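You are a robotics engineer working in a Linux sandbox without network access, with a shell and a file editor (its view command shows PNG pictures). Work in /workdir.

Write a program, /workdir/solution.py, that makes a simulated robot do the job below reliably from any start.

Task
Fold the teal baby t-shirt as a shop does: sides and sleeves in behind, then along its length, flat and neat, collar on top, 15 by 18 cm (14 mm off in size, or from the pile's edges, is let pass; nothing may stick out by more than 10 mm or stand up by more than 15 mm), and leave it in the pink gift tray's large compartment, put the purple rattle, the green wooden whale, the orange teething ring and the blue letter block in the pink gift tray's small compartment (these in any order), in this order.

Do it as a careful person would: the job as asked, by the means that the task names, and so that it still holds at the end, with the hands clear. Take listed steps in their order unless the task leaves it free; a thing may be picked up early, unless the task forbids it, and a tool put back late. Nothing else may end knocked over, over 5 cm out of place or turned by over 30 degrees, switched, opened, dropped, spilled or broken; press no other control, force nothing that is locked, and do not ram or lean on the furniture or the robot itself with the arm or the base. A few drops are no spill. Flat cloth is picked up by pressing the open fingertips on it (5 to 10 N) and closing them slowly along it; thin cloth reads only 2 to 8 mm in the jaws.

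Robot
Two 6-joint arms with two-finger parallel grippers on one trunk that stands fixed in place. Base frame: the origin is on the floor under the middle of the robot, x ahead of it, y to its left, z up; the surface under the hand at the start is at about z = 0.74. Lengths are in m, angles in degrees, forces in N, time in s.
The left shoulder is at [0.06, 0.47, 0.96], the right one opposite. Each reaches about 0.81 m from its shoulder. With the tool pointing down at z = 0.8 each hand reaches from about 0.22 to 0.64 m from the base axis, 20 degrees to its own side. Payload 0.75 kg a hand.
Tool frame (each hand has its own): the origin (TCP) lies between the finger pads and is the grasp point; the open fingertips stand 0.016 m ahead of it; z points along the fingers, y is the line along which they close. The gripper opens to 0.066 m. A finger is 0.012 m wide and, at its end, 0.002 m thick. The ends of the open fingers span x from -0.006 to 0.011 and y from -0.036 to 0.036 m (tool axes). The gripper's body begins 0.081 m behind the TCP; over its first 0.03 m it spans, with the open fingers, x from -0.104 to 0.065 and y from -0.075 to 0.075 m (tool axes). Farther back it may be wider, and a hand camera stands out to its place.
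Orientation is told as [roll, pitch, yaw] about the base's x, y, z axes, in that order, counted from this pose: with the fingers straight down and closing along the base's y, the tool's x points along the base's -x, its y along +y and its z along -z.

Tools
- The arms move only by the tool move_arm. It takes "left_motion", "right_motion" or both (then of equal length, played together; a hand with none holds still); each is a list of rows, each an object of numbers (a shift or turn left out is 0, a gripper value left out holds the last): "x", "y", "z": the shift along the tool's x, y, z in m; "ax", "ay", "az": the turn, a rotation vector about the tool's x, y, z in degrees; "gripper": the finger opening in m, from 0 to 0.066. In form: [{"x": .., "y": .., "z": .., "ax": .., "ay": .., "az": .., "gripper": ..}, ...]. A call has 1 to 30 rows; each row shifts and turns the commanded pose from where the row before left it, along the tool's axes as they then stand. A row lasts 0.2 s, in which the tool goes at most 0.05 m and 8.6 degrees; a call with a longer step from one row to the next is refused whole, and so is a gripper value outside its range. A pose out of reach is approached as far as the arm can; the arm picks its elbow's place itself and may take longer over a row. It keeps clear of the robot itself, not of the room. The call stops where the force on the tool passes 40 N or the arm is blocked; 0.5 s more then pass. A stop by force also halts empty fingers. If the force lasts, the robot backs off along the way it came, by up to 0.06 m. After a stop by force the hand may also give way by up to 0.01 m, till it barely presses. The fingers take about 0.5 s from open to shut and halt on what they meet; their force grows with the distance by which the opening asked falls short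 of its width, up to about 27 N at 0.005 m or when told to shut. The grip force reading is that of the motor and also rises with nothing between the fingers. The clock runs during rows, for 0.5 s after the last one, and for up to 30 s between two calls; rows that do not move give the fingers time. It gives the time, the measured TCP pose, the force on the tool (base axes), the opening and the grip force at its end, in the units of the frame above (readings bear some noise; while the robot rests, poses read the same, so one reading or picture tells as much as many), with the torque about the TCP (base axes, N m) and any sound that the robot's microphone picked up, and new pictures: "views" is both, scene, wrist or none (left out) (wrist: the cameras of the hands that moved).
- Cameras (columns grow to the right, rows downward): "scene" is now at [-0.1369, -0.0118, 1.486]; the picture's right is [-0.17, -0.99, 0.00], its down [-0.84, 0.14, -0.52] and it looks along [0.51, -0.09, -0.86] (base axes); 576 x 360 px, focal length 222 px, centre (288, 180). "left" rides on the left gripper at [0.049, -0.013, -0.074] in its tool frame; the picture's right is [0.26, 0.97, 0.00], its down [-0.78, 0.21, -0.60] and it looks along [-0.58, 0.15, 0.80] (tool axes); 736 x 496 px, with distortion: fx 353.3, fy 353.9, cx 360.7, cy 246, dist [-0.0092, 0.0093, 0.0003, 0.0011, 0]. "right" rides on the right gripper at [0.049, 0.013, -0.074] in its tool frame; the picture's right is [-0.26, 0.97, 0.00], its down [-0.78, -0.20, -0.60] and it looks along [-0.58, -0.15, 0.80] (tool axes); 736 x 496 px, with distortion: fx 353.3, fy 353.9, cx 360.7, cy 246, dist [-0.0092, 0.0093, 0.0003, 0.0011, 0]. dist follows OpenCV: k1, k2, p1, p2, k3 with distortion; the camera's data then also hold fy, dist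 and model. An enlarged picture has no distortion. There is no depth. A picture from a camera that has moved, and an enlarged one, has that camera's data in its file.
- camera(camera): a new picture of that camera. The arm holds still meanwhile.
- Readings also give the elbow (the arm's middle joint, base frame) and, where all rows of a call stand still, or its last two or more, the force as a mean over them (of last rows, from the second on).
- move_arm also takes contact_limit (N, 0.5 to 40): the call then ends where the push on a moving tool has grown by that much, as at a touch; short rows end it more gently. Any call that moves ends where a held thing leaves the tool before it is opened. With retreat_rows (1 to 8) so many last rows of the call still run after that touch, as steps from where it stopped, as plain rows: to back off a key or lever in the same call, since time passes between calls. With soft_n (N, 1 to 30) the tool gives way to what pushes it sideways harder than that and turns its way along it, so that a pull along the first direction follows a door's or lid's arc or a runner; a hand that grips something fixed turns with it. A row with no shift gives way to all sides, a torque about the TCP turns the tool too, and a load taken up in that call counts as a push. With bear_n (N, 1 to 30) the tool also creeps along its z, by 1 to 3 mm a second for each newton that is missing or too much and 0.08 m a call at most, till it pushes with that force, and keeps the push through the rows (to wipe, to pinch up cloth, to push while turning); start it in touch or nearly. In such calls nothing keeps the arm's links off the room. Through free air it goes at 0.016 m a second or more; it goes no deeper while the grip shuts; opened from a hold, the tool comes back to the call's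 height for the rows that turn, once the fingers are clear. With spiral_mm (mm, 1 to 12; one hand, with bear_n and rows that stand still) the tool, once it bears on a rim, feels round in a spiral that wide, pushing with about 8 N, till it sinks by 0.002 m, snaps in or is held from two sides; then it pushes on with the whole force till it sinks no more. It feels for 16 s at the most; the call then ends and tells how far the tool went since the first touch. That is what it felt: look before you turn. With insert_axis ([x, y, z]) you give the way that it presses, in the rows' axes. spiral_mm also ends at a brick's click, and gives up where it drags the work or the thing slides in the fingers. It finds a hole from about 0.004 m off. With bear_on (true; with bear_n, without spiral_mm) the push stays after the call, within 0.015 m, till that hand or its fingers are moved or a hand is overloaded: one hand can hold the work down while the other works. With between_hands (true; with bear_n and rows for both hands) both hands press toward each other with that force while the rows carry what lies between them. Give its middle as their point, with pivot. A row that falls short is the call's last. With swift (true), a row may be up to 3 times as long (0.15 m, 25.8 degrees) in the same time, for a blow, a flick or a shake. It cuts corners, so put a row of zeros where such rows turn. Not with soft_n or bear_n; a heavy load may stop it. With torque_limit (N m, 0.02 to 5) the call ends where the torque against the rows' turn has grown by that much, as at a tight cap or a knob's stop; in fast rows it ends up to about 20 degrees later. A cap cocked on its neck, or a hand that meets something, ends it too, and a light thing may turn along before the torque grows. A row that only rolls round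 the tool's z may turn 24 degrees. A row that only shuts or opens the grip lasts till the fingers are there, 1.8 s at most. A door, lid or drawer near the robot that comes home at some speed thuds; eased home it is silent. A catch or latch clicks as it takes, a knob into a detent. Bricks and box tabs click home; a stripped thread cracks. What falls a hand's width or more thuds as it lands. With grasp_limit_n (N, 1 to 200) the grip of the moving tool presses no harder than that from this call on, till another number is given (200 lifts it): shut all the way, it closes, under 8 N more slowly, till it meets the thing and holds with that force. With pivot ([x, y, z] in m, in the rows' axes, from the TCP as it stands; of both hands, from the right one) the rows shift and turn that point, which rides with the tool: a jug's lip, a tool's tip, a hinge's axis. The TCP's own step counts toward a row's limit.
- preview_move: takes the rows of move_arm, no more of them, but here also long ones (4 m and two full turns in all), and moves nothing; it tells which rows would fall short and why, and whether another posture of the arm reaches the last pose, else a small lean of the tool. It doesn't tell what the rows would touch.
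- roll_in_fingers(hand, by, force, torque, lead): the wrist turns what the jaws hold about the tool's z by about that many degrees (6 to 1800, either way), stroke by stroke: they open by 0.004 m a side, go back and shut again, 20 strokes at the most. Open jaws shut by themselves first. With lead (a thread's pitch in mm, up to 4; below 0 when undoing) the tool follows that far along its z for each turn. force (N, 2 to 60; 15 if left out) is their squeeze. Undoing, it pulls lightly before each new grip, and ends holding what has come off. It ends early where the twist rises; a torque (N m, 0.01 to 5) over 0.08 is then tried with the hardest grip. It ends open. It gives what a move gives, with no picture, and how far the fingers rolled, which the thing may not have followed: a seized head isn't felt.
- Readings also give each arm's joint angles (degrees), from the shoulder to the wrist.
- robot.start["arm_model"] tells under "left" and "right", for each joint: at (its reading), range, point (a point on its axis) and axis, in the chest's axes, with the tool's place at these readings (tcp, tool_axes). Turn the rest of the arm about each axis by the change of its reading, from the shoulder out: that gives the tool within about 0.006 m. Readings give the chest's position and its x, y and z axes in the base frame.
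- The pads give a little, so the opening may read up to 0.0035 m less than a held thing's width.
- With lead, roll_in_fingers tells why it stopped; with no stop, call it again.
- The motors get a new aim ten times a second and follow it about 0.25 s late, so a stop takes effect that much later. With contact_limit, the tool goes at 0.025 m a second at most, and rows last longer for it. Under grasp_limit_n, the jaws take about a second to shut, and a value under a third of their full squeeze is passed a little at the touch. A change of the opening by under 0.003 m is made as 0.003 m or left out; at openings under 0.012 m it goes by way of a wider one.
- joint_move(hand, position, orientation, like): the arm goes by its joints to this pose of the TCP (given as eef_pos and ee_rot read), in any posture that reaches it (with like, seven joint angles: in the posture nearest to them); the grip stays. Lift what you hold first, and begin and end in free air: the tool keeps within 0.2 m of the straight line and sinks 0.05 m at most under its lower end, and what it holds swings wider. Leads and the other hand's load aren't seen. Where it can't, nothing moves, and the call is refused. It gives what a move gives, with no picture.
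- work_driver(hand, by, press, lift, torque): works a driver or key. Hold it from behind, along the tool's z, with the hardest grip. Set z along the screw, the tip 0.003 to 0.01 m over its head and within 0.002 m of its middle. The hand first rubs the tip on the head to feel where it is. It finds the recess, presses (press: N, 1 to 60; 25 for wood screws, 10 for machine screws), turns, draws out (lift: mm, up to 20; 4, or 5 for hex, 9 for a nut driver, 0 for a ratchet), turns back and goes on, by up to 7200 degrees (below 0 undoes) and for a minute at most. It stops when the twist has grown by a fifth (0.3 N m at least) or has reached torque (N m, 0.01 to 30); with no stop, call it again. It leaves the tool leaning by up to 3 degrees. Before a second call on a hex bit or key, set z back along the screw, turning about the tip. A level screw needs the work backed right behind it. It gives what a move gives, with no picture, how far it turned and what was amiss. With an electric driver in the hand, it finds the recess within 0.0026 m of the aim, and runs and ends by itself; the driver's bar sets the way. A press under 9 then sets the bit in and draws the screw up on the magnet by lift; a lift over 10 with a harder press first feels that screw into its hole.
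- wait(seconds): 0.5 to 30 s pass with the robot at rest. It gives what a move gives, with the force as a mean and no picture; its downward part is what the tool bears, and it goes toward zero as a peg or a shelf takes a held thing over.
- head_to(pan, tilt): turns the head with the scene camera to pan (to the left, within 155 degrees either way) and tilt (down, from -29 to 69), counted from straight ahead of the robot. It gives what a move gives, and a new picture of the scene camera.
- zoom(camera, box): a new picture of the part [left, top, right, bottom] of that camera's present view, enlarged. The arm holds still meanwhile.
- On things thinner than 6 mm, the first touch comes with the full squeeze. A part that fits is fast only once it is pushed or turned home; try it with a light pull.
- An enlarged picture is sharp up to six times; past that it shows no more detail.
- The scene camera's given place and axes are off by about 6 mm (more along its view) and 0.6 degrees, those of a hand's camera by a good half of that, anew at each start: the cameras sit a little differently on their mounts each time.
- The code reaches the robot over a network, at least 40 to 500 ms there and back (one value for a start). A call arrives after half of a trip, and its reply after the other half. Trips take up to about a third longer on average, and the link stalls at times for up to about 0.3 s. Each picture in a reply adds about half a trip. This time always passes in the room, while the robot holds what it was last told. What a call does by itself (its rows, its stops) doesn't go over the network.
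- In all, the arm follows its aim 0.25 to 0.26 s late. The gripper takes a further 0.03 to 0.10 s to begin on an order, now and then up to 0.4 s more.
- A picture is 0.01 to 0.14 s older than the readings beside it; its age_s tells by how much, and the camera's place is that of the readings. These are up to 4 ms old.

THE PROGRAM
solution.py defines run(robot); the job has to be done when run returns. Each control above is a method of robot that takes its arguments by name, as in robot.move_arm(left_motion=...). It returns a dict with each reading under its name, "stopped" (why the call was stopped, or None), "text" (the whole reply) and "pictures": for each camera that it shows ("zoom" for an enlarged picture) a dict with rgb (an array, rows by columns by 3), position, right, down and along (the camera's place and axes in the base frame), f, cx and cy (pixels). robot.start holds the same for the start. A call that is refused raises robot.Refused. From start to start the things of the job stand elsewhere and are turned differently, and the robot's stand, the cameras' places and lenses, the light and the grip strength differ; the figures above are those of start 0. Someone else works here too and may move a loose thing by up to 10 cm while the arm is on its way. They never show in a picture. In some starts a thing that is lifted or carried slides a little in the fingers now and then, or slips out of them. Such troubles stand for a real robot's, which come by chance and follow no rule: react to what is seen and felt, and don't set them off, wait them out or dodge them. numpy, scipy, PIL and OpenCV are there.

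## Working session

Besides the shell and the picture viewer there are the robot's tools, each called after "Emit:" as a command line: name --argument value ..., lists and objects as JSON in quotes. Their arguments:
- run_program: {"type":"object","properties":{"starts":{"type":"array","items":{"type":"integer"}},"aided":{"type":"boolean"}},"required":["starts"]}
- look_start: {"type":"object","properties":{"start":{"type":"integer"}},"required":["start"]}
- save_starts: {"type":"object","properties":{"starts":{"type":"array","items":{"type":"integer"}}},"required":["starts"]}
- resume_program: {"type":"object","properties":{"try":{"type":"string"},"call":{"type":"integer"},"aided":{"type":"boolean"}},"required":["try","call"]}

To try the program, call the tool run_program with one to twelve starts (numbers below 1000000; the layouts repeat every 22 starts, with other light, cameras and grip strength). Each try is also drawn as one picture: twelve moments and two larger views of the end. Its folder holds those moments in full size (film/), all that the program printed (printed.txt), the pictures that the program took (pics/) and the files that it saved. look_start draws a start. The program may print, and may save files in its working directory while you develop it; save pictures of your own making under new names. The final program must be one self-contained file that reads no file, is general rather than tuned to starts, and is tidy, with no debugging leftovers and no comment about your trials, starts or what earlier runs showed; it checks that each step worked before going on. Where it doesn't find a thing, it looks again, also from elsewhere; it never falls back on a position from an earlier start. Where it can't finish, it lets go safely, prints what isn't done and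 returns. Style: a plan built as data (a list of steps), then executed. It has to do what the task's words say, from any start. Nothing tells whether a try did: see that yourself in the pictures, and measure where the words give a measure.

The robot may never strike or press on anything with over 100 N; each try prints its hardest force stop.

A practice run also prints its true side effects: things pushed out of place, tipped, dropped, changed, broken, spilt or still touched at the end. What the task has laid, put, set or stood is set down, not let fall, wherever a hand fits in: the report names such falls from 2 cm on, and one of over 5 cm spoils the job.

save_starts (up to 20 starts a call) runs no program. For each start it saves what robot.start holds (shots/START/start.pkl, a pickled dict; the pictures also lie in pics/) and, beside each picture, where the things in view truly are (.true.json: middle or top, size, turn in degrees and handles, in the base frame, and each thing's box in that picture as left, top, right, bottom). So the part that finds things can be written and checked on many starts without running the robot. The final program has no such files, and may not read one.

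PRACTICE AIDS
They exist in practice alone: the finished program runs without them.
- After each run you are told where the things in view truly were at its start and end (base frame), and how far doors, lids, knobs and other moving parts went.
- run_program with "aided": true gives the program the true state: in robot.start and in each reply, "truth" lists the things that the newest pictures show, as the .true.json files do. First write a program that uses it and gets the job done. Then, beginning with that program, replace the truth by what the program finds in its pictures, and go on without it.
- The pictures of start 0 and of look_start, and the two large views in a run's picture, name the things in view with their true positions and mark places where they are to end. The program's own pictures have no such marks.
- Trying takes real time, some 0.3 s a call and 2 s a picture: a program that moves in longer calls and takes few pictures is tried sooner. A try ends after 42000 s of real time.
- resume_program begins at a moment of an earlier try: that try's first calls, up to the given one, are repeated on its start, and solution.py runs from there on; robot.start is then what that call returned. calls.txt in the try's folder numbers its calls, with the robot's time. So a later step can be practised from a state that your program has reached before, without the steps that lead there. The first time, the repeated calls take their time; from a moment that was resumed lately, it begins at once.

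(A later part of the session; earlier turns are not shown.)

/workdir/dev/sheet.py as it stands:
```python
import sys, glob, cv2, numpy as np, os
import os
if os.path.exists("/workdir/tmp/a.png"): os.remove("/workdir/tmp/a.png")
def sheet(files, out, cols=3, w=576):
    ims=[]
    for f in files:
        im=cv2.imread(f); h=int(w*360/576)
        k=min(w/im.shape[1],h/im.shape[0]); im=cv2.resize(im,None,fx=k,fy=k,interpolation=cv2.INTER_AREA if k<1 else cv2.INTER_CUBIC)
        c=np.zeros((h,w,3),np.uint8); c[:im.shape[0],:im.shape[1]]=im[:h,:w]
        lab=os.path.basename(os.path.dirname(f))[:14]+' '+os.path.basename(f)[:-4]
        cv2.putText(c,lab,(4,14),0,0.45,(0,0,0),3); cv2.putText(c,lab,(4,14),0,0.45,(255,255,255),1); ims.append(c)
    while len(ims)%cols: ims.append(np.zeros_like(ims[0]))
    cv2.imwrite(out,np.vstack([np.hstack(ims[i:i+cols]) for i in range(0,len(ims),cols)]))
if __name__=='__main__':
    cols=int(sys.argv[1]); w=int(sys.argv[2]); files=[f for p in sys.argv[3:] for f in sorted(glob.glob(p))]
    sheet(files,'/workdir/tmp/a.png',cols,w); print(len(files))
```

View /workdir/tmp/b.png

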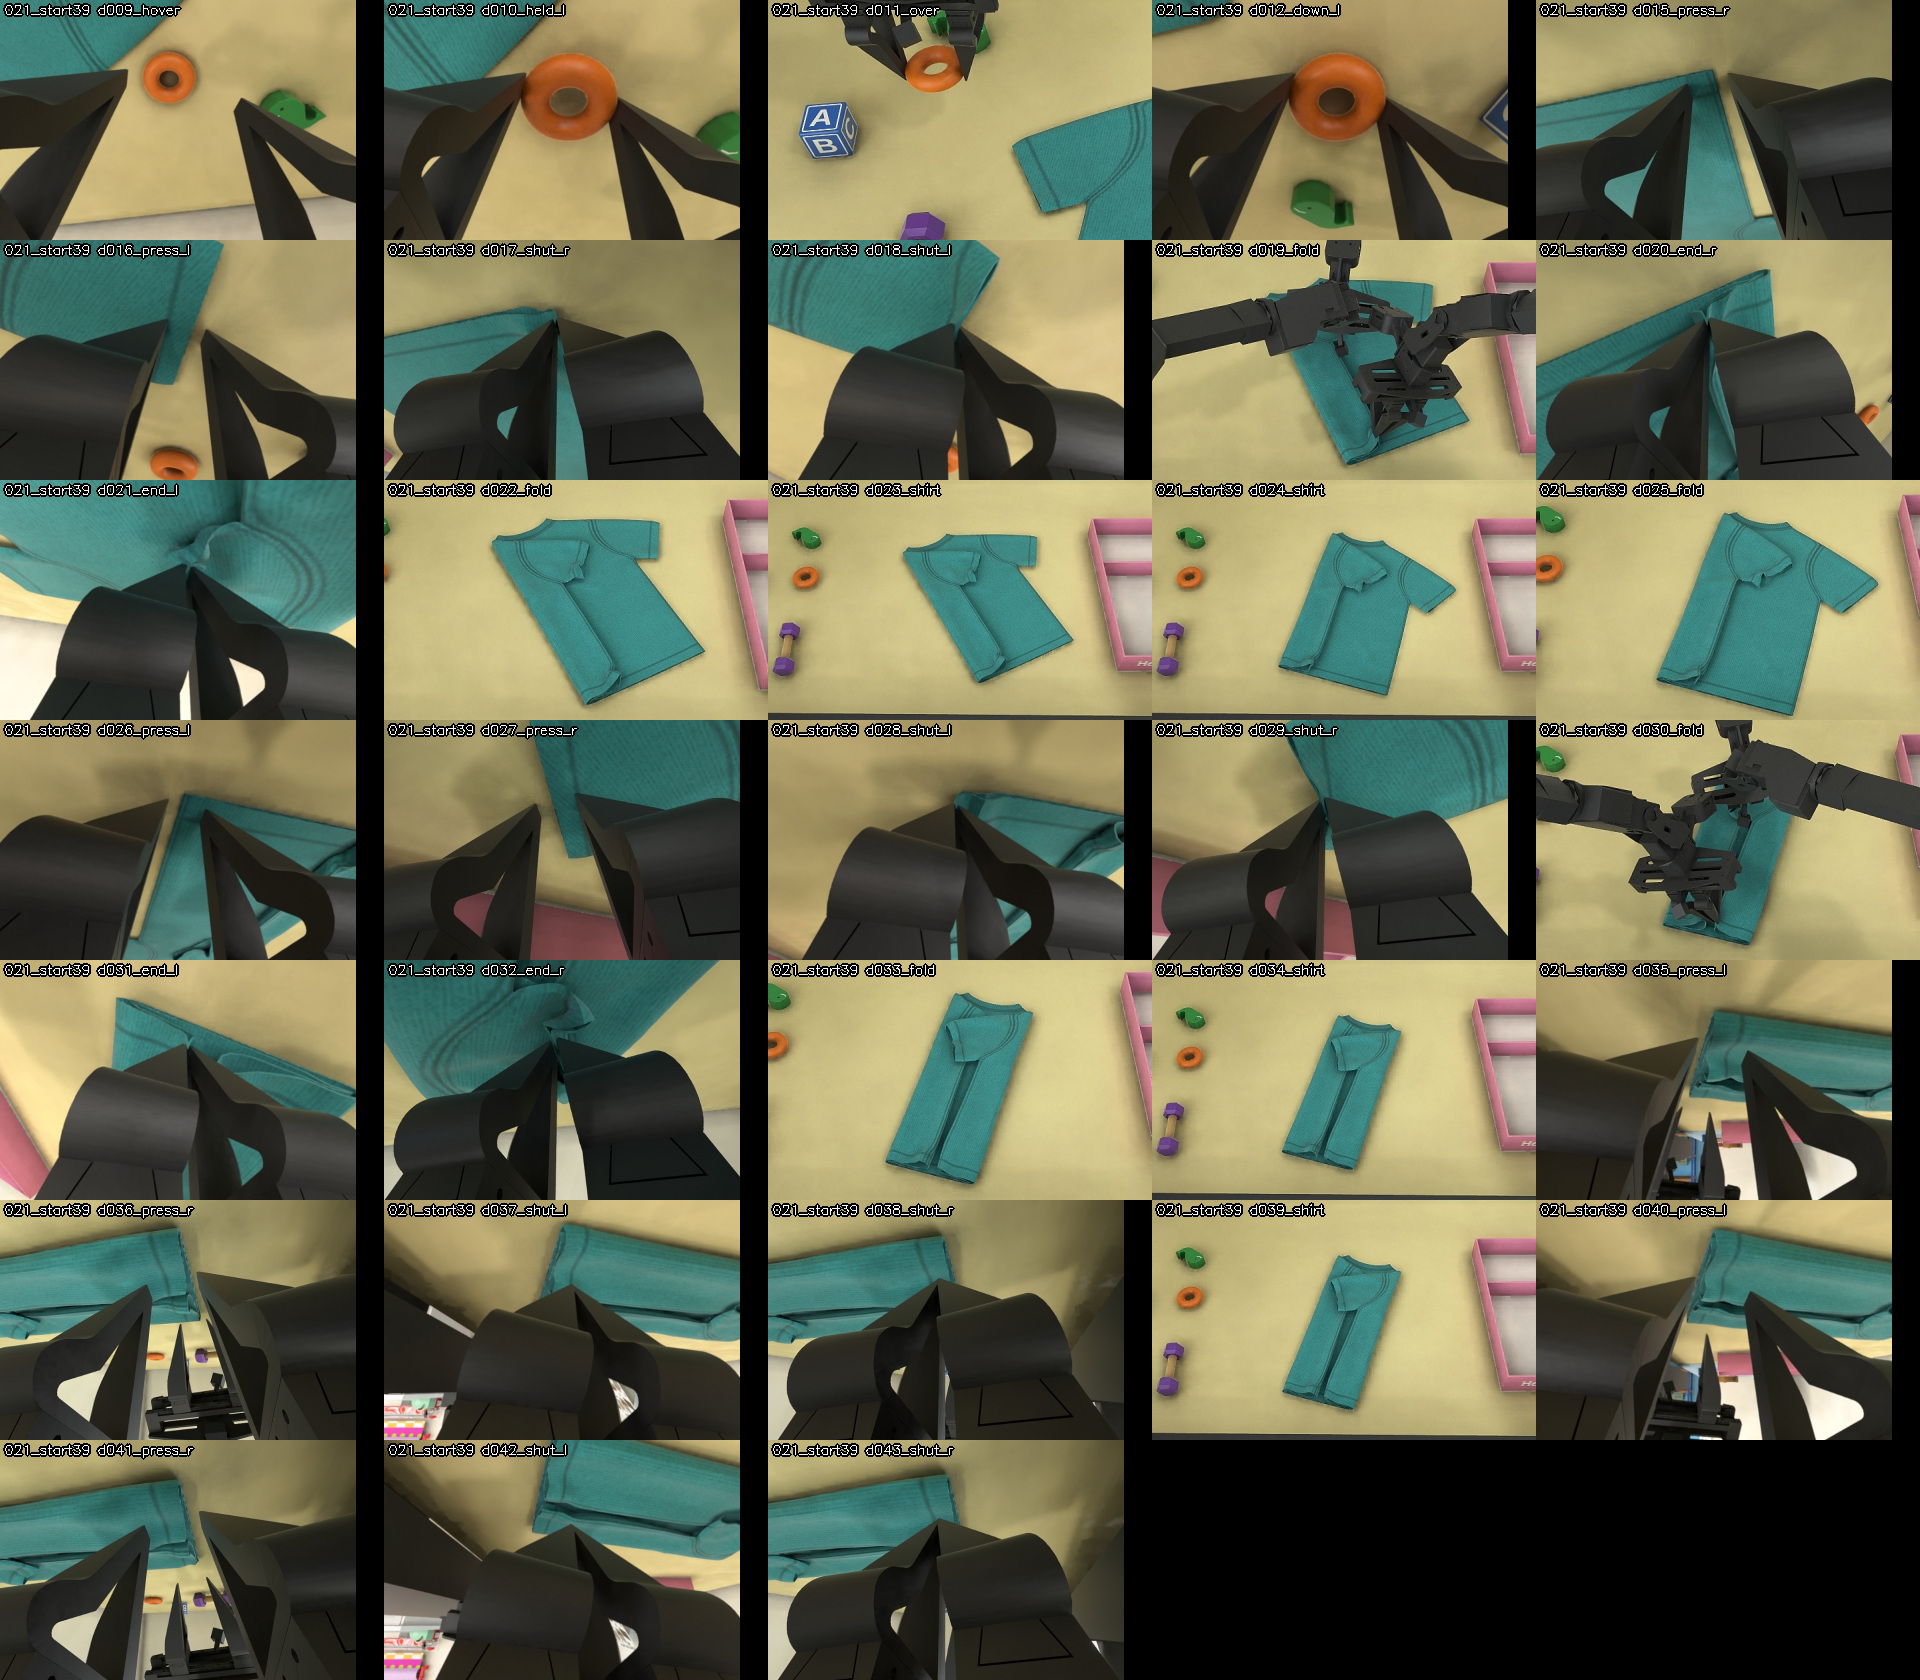

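```bash
cd /workdir; grep -h -o 'out of reach.*' runs/021_start3*/log.txt | sed 's/[0-9.]\+/N/g' | sort | uniq -c; python3 dev/sheet.py 5 384 'runs/021_start34/d01[4-9]*' 'runs/021_start34/d0[2345]*'; cp tmp/a.png tmp/b.png; sed -n '/CALL 80/,/CALL 110/p;/CALL 187/,/CALL 266/p' runs/021_start34/log.txt | grep -v '^#' | grep -v '^park\|^withd' | cut -c1-260
```

```text
     31 out of reach, approached as far as the arm can: row N (row N: the arm would meet the robot's body; short by N m and N degrees)
46
lower     w299 t111.5 | l [487  84 785] e[3 4 0] r[1 0 0] F[-10   8   2] o65.9 g0 | r [454 -97 783] e[ 5 -2  4] r[0 0 0] F[2 2 2] o65.9 g0 
lower     w300 t112.5 | l [486  79 767] e[2 0 0] r[1 0 0] F[-4  6  2] o65.9 g0 | r [450 -96 765] e[ 1 -2  4] r[0 0 0] F[-2 -2  4] o65.9 g0 
press     w307 t114.2 | l [486  79 748] e[ 4 -2  3] r[ 0 -1  0] F[ 1 -1  3] o65.9 g0 | r [450 -96 746] e[3 1 7] r[ 0 -1  0] F[-1  0  5] o65.9 g0 
press     w315 t115.2 | l [487  79 747] e[ 5 -3  7] r[ 0 -1  0] F[ 7 -5  8] o65.7 g0 | r [450 -95 746] e[3 2 6] r[ 0 -1  0] F[4 4 6] o65.9 g0 
slide     w346 t119.2 | l [530  58 749] e[ 5 -2 10] r[ 0 -1  1] F[-6  7 10] o65.8 g0 | r [382 -49 743] e[ 2 -1  3] r[ 0 -1  0] F[-1 -2  6] o65.9 g0 
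slide     w353 t120.1 | l [531  56 749] e[ 6 -2 10] r[ 0 -1  1] F[-11   9  10] o65.9 g0 | r [382 -48 743] e[ 1 -4  3] r[ 0 -1  0] F[-7 -9  6] o65.9 g0 
lower     w369 t130.5 | l [524  82 784] e[ 1  4 -1] r[1 0 0] F[-9  9  3] o65.9 g0 | r [455 -88 781] e[ 3 -3  2] r[0 0 0] F[2 0 2] o65.9 g0 
lower     w369 t131.6 | l [526  79 766] e[ 2  1 -1] r[1 0 0] F[-11  10   1] o65.9 g0 | r [455 -88 764] e[ 2 -2  3] r[0 0 0] F[1 1 4] o65.9 g0 
press     w378 t133.4 | l [527  79 749] e[ 6 -1  4] r[ 0 -1  0] F[-6  5  5] o65.9 g0 | r [455 -87 748] e[4 0 8] r[ 0 -1  0] F[-2 -2  6] o65.9 g0 
press     w386 t134.4 | l [527  79 748] e[ 7 -2  8] r[ 0 -1  0] F[-5  6  7] o65.8 g0 | r [455 -87 747] e[5 0 7] r[ 0 -1  0] F[-1  0  5] o65.9 g0 
slide     w411 t137.7 | l [536  61 750] e[11  0  9] r[ 0 -1  1] F[ 3 -1  7] o65.8 g0 | r [389 -55 743] e[ 9 -6  1] r[ 0 -1 -1] F[9 7 5] o65.8 g0 
slide     w418 t138.5 | l [534  60 749] e[15  3  9] r[ 0 -1  1] F[12 -7  9] o65.7 g0 | r [379 -47 743] e[ 3 -4  1] r[ 0 -1  0] F[-6 -8  4] o65.9 g0 
lower     w433 t148.9 | l [515  77 788] e[2 4 3] r[1 0 0] F[-6  6  2] o65.9 g0 | r [425 -83 784] e[ 6 -4  5] r[0 0 0] F[2 1 3] o65.9 g0 
lower     w433 t150.0 | l [515  76 768] e[2 3 1] r[1 0 0] F[-8  8  3] o65.9 g0 | r [421 -80 766] e[ 3 -2  5] r[ 0 -1  0] F[2 0 4] o65.9 g0 
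press     w442 t151.8 | l [514  72 749] e[ 4 -2  4] r[ 0 -1  0] F[-6  6  4] o65.9 g0 | r [419 -80 748] e[3 1 8] r[ 0 -1  0] F[-7 -8  6] o65.9 g0 
press     w451 t152.8 | l [514  72 748] e[ 4 -3  8] r[ 0 -1  0] F[-7  6  7] o65.8 g0 | r [419 -80 748] e[3 1 6] r[ 0 -1  0] F[-2 -1  5] o65.9 g0 
slide     w472 t155.2 | l [527  55 749] e[ 2 -6  9] r[ 0 -1  0] F[-11   9   8] o65.9 g0 | r [381 -46 748] e[-2  4  6] r[ 0 -1  2] F[-1  0  5] o65.9 g0 
slide     w480 t156.1 | l [528  54 749] e[ 0 -8  9] r[ 0 -1  0] F[-11   9   8] o65.9 g0 | r [381 -46 748] e[-6  6  6] r[ 0 -1  1] F[-6 -5  6] o65.9 g0 
lower     w1005 t298.0 | l [313 112 782] e[2 0 1] r[0 0 0] F[-2  1  4] o28.6 g0 | r [285  20 782] e[ 5 -5  1] r[-1 -1  0] F[-2 -5  3] o29.3 g0 
lower     w1008 t299.0 | l [314 111 769] e[ 3 -1  4] r[ 0 -1  0] F[2 0 2] o28.6 g0 | r [281  22 765] e[ 1 -3  0] r[-1  0  0] F[-1 -5  3] o29.3 g0 
lower     w1013 t300.1 | l [311 112 757] e[1 0 3] r[-1 -1  0] F[2 0 3] o28.6 g0 | r [280  24 754] e[ 0 -1  0] r[-1 -1  0] F[-2 -5  5] o29.3 g0 
press     w1023 t301.7 | l [312 114 750] e[2 0 8] r[-1 -1  1] F[-6  8 19] o29.1 g1 | r [280  25 748] e[1 4 8] r[ 0 -1  0] F[-3 -7 13] o29.0 g0 
press     w1031 t302.9 | l [311 114 750] e[ 4 -5 10] r[-1 -1  1] F[-2  3 16] o28.4 g0 | r [280  25 748] e[ 3 11 15] r[ 1 -1  0] F[-1 -4 12] o28.8 g0 
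pinch     w1049 t305.1 | l [309 114 750] e[0 0 0] r[0 0 0] F[-3  4 16] o14.3 g1 | r [279  25 747] e[0 0 0] r[0 0 0] F[-1 -2 12] o12.2 g2 stopped in row 3 (left hand): the held thing left the tool; the commanded pose is now the measured one
pinch     w1060 t306.5 | l [310 113 751] e[ 1 -2  1] r[-1  0  0] F[ 0 -1  3] o3.2 g29 | r [281  26 748] e[1 0 1] r[0 0 0] F[1 0 2] o2.9 g33 
pinch     w1068 t307.5 | l [306 115 762] e[-4  2 -7] r[1 1 0] F[ 0 -1 -6] o3.1 g29 | r [279  26 758] e[-2  0 -8] r[-1  0  0] F[ 3  8 -6] o2.9 g33 
fold_leng w1080 t308.9 | l [323 107 774] e[-4  1 -6] r[0 0 0] F[-3  1 -2] o3.1 g28 | r [293  19 771] e[-3  0 -9] r[-1  0  0] F[ 2  6 -6] o2.9 g33 
carry_ove w1117 t314.2 | l [585  17 764] e[-4 -1  0] r[0 1 0] F[-9  7  5] o2.9 g29 | r [551 -67 763] e[-6  2 -1] r[0 1 0] F[-10  -5   4] o2.8 g33 
settle    w1125 t315.1 | l [590  16 764] e[ 1 -2  0] r[0 0 0] F[-13   7   5] o2.9 g28 | r [558 -67 764] e[1 1 0] r[0 1 0] F[-11  -6   3] o2.9 g33 
fold_leng w1142 t316.9 | l [592  16 767] e[ 3 -1  3] r[0 0 0] F[-9  6  4] o30.0 g0 | r [558 -68 764] e[1 1 0] r[0 1 0] F[-9 -5  3] o29.8 g0 
fold_leng w1153 t318.3 | l [590  32 815] e[  1   0 -19] r[0 1 0] F[13 -9 -5] o30.0 g0 | r [558 -84 818] e[  1  -1 -16] r[0 1 0] F[14  7 -5] o29.8 g0 
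lower     w1160 t326.9 | l [533   9 787] e[0 4 0] r[0 0 0] F[-8  8  3] o65.9 g0 
lower     w1165 t327.9 | l [533   6 767] e[ 0  0 -2] r[0 0 0] F[-9  8  3] o65.9 g0 
press     w1183 t329.8 | l [536   3 756] e[ 5 -6 11] r[-1 -1  0] F[-1  1  9] o65.9 g0 
press     w1195 t330.8 | l [535   3 755] e[ 6 -8 13] r[-2 -1  0] F[ 9 -7  9] o65.9 g0 
slide     w1258 t335.8 | l [344 128 751] e[ 6 -3  1] r[0 0 0] F[ 6 -7  3] o65.9 g0 
slide     w1269 t336.7 | l [344 127 751] e[ 7 -2  1] r[0 0 0] F[ 5 -4  4] o65.9 g0 
lower     w1283 t343.1 | r [ 401 -434  824] e[ 0  3 -1] r[1 0 0] F[ 1 -1  3] o29.8 g0 
lower     w1284 t344.3 | r [ 400 -434  802] e[0 3 0] r[1 0 0] F[2 0 3] o29.8 g0 
drag_tray w1285 t345.7 | r [ 400 -436  770] e[0 1 0] r[1 0 0] F[2 0 2] o29.8 g0 
drag_tray w1287 t348.7 | r [ 399 -436  768] e[-2  1 -2] r[1 0 0] F[1 0 3] o2.7 g17 
drag_tray w1292 t352.9 | r [ 467 -178  769] e[-3 -4 -1] r[1 0 0] F[-8 -5  1] o2.7 g16 
settle    w1293 t353.7 | r [ 470 -174  769] e[ 0  0 -1] r[1 0 0] F[-8 -6  2] o2.7 g15 
drag_tray w1293 t354.9 | r [ 471 -173  769] e[ 1  0 -1] r[0 1 0] F[-8 -5  2] o23.7 g0 
lower     w1300 t364.0 | l [269 157 787] e[ 3 -1  3] r[-1  0  1] F[-1  2  2] o40.0 g0 | r [271  59 787] e[-1 -3  3] r[0 0 0] F[-3 -5  2] o39.6 g0 
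lower     w1305 t365.2 | l [269 157 781] e[0 0 0] r[0 0 0] F[0 0 2] o40.0 g0 | r [272  61 769] e[-1 -1  1] r[0 0 0] F[-3 -6  3] o39.6 g0  left hand out of reach, approached as far as the arm can: row 2 (row 2: the arm would meet the robot's body; short by 0.00
lower     w1312 t366.1 | l [269 157 781] e[0 0 0] r[0 0 0] F[-1 -1  2] o40.0 g0 | r [274  62 766] e[1 0 9] r[0 0 0] F[-4 -8  3] o39.6 g0  left hand out of reach, approached as far as the arm can: row 1 (row 1: the arm would meet the robot's body; short by 0.00
press     w1318 t366.9 | l [269 157 780] e[0 0 0] r[0 0 0] F[0 0 2] o40.0 g0 | r [274  63 765] e[ 3  4 22] r[1 0 0] F[-4 -7  4] o39.6 g0  left hand out of reach, approached as far as the arm can: row 1 (row 1: the arm would meet the robot's body; short by 0.00
press     w1324 t367.8 | l [269 157 780] e[0 0 0] r[0 0 0] F[-1  0  2] o40.0 g0 | r [274  63 764] e[ 7 11 26] r[ 2 -1 -1] F[-3 -6  3] o39.6 g0  left hand out of reach, approached as far as the arm can: row 1 (row 1: the arm would meet the robot's body; short b
pinch     w1354 t371.8 | l [267 157 779] e[-2  0 -1] r[0 0 0] F[0 0 1] o0.0 g25 | r [274  63 764] e[ 7 11 26] r[ 2 -1 -1] F[-2 -4  2] o2.0 g22 
pinch     w1365 t373.4 | l [261 163 787] e[ -6   6 -10] r[2 2 0] F[ 2 -1 -3] o0.0 g25 | r [276  66 791] e[2 3 9] r[ 1  0 -1] F[ 1  2 -6] o2.0 g22 
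let_go    w1387 t376.2 | r [278  71 765] e[ 4  8 26] r[ 2  0 -1] F[-3 -6  4] o2.0 g22 
let_go    w1395 t377.5 | l [262 161 788] e[-5  4 -9] r[1 1 0] F[ 2 -2 -3] o16.0 g0 
let_go    w1404 t378.7 | r [279  72 765] e[ 4  9 26] r[ 2 -1 -1] F[-3 -5  3] o18.1 g0 
lower     w1419 t390.2 | l [267 155 785] e[-1 -3  1] r[ 1  0 -1] F[1 0 1] o43.0 g0 | r [279  68 811] e[ 4  6 27] r[ 2 -1 -1] F[-2 -4  2] o43.0 g0 
lower     w1422 t391.4 | l [267 158 772] e[0 0 0] r[0 0 0] F[-2 -1  0] o43.0 g0 | r [279  67 797] e[ 4  5 29] r[ 3 -1 -1] F[2 1 4] o43.0 g0  left hand out of reach, approached as far as the arm can: row 2 (row 2: the arm would meet the robot's body; short by 0
lower     w1427 t392.2 | l [267 158 772] e[0 0 0] r[0 0 0] F[-1 -1  1] o43.0 g0 | r [276  64 792] e[ 2  2 35] r[ 3 -1 -1] F[0 1 4] o43.0 g0  left hand out of reach, approached as far as the arm can: row 1 (row 1: the arm would meet the robot's body; short by 0
press     w1432 t393.0 | l [267 158 772] e[0 0 0] r[0 0 0] F[-1 -1  3] o43.0 g0 | r [275  63 790] e[ 3  5 48] r[ 4 -1 -1] F[1 0 3] o43.0 g0  left hand out of reach, approached as far as the arm can: row 1 (row 1: the arm would meet the robot's body; short by 0
press     w1438 t393.9 | l [267 159 771] e[0 0 0] r[0 0 0] F[-1  0  2] o43.0 g0 | r [275  62 788] e[ 6 11 49] r[ 5 -2 -1] F[0 2 3] o43.0 g0  left hand out of reach, approached as far as the arm can: row 1 (row 1: the arm would meet the robot's body; short by 0
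pinch     w1469 t398.5 | l [266 159 771] e[-1  1 -1] r[0 0 0] F[-1  1  2] o0.0 g26 | r [274  61 786] e[ 5 10 48] r[ 5 -1 -2] F[ 0 -1  2] o0.0 g26 
pinch     w1480 t400.5 | l [265 162 782] e[-1  2 -7] r[1 1 0] F[ 6 -4 -5] o0.0 g26 | r [280  69 837] e[ 6  7 33] r[ 3 -1 -1] F[ 1  1 -6] o0.0 g25 
let_go    w1482 t402.1 | l [264 162 782] e[-2  3 -7] r[1 1 0] F[ 4 -4 -4] o16.0 g0 
let_go    w1483 t403.3 | r [280  68 838] e[ 6  7 34] r[ 3 -1 -1] F[ 0  0 -5] o16.0 g0 
```

View /workdir/tmp/b.png

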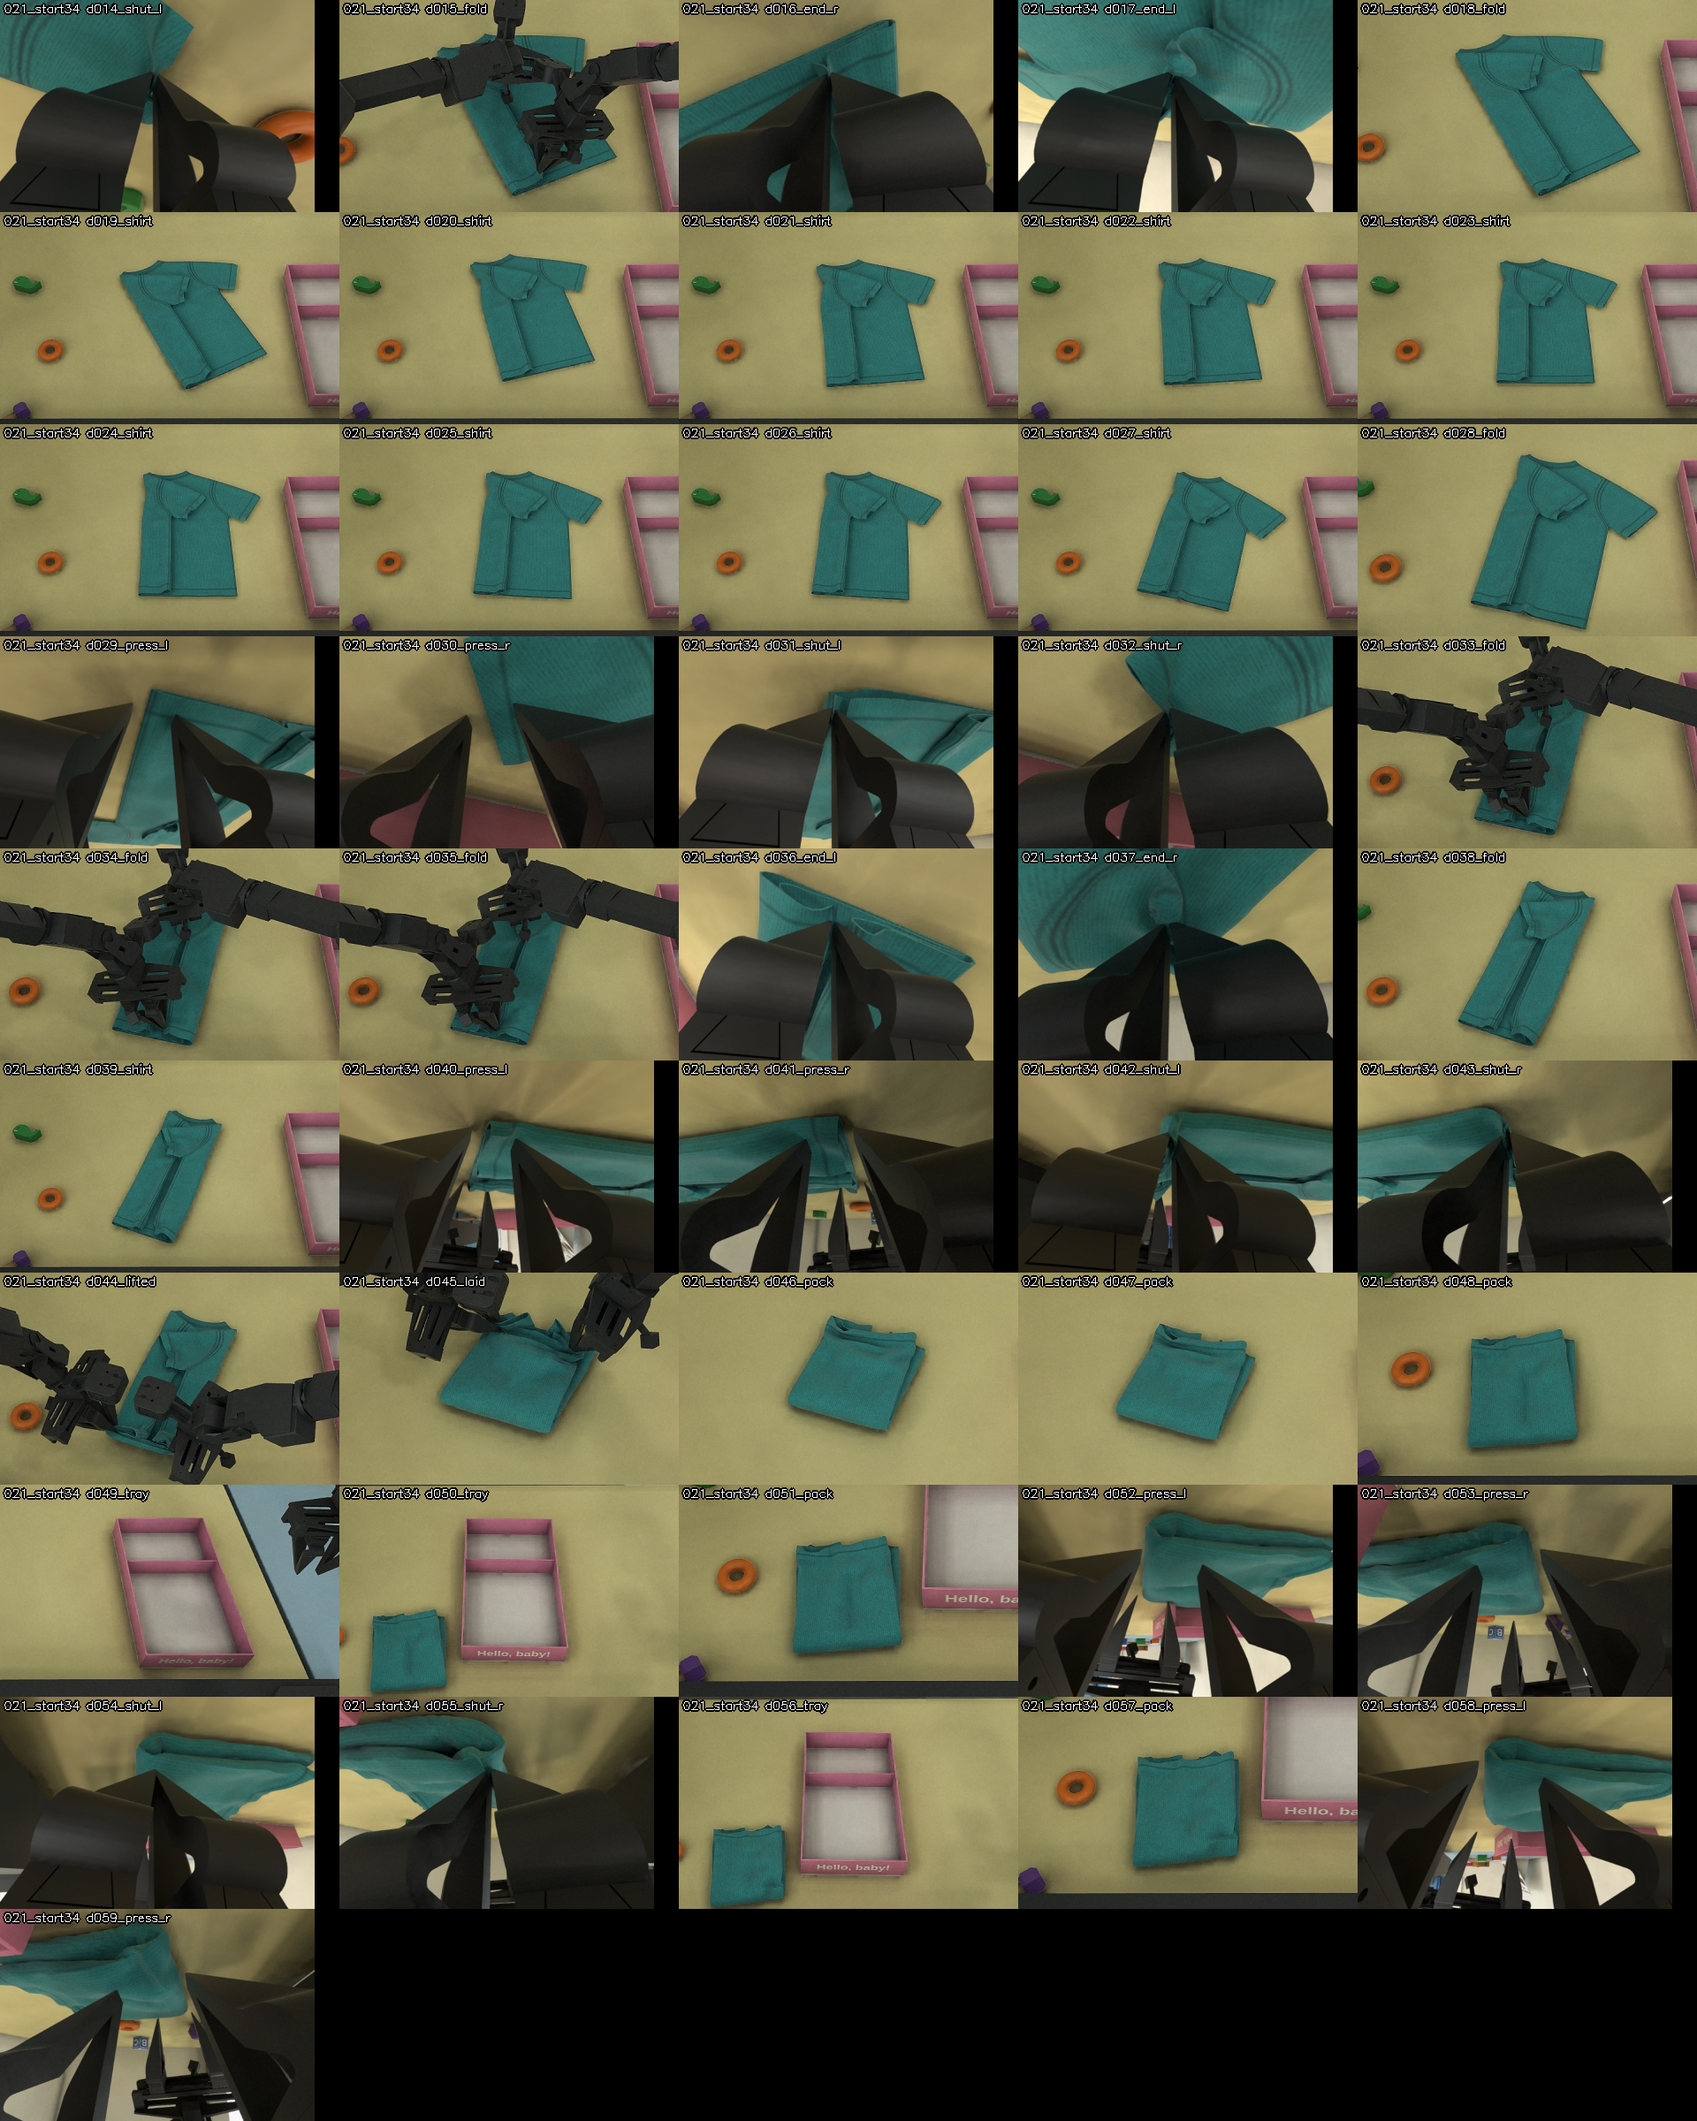

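```bash
cd /workdir; grep -n -B2 -A8 "preview_move" dev/e*.py dev/base.py | head -50; grep -rh -m2 -i "fall short\|falls short\|reach" runs/00[1-6]*/printed.txt runs/00[1-9]*/log.txt 2>/dev/null | cut -c1-300 | sort | uniq | head -8; grep -h -m1 -o 'left hand out of reach.*' runs/021_start34/log.txt
```

```text
dev/e4.py-20-                x = (lo + hi) / 2
dev/e4.py-21-                R = orient(heading, tilt)
dev/e4.py:22:                r = robot.preview_move(right_motion=rows_to(arm, [(vec(0.35, 0.0, 0.76), R), (vec(x, 0.0, 0.732), R)]))
dev/e4.py-23-                bad = 'short' in r['text'] and 'body' in r['text']
dev/e4.py-24-                if first or (bad and first is None): rig.note(r['text'][:500]); first = None if first else False
dev/e4.py-25-                lo, hi = (x, hi) if bad else (lo, x)
dev/e4.py-26-            out.append(round(hi, 3))
dev/e4.py-27-        rig.note(heading, out)
dev/e4.py-28-    rig.go({'left': (vec(0.36, 0.12, 0.86), orient(-90, 30)), 'right': (vec(0.36, -0.12, 0.86), orient(90, 30))}, step=0.04)
dev/e4.py-29-    for tilt in (15, 22, 30, 38):
dev/e4.py-30-        lo, hi = 0.0, 0.12
dev/e4.py-31-        for _ in range(6):
dev/e4.py-32-            y = (lo + hi) / 2
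dev/e4.py:33:            r = robot.preview_move(**{h + '_motion': rows_to(rig.arms[h], [(vec(0.3, 0.12 * SIDE[h], 0.8), orient(-90 * SIDE[h], tilt)), (vec(0.3, y * SIDE[h], 0.76), orient(-90 * SIDE[h], tilt))]) for h in HANDS})
dev/e4.py-34-            bad = 'short by' in r['text']
dev/e4.py-35-            lo, hi = (y, hi) if bad else (lo, y)
dev/e4.py-36-            if bad: txt = r['text'][:300]
dev/e4.py-37-        rig.note('two', tilt, round(hi, 3), txt)
# every row is in reach
# right hand would fall short: row 2 (row 2: the arm would meet the robot's body; short by 0.01 m and 0.0 degrees; no clear posture reaches the last pose from here; it does with the tool turned by [-11.0, 11.0, 0.0] degrees about the base axes)
left hand would fall short: row 1 (row 1: joint 2 at its end (1 is at the shoulder); short by 0.111 m and 0.0 degrees; no clear posture reaches the last pose from here) dict_keys(['stopped', 'text', 'left hand would fall short', 'truth', 'pictures'])
pinch     w102 t62.6 | l [486 242 774] e[ 3 -3  4] r[-1  0  0] F[ 2 -1  3] o24.1 g0 | r [264 171 784] e[ 3  0 14] r[0 0 0] F[-2 -8  2] o23.8 g0  right hand out of reach, approached as far as the arm can: row 21 (row 21: the arm would meet the robot's body; short by 0.011 m and 0.0 degrees)
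pinch     w52 t48.7 | l [488 211 744] e[ 1  0 16] r[0 0 0] F[-8  4  8] o17.9 g0 | r [264 138 748] e[ 0  0 20] r[-1  0  0] F[ -4 -13   3] o17.8 g0  right hand out of reach, approached as far as the arm can: row 2 (row 2: the arm would meet the robot's body; short by 0.005 m and 0.0 degrees)
pinch     w53 t47.2 | l [490 207 747] e[ 1 -1 19] r[ 0 -1  0] F[ 2 -2  3] o23.8 g0 | r [267 138 749] e[ 1  1 21] r[0 0 0] F[-1 -4  2] o24.1 g0  right hand out of reach, approached as far as the arm can: row 2 (row 2: the arm would meet the robot's body; short by 0.005 m and 0.0 degrees)
settle    w106 t65.1 | l [481 245 752] e[-2  0  0] r[0 0 0] F[ 5 -3  1] o24.1 g0 | r [264 171 768] e[ 3 -1 16] r[0 0 0] F[-2 -8  2] o23.8 g0  right hand out of reach, approached as far as the arm can: row 1 (row 1: the arm would meet the robot's body; short by 0.003 m and 0.0 degrees)
left hand out of reach, approached as far as the arm can: row 2 (row 2: the arm would meet the robot's body; short by 0.007 m and 0.0 degrees)
```

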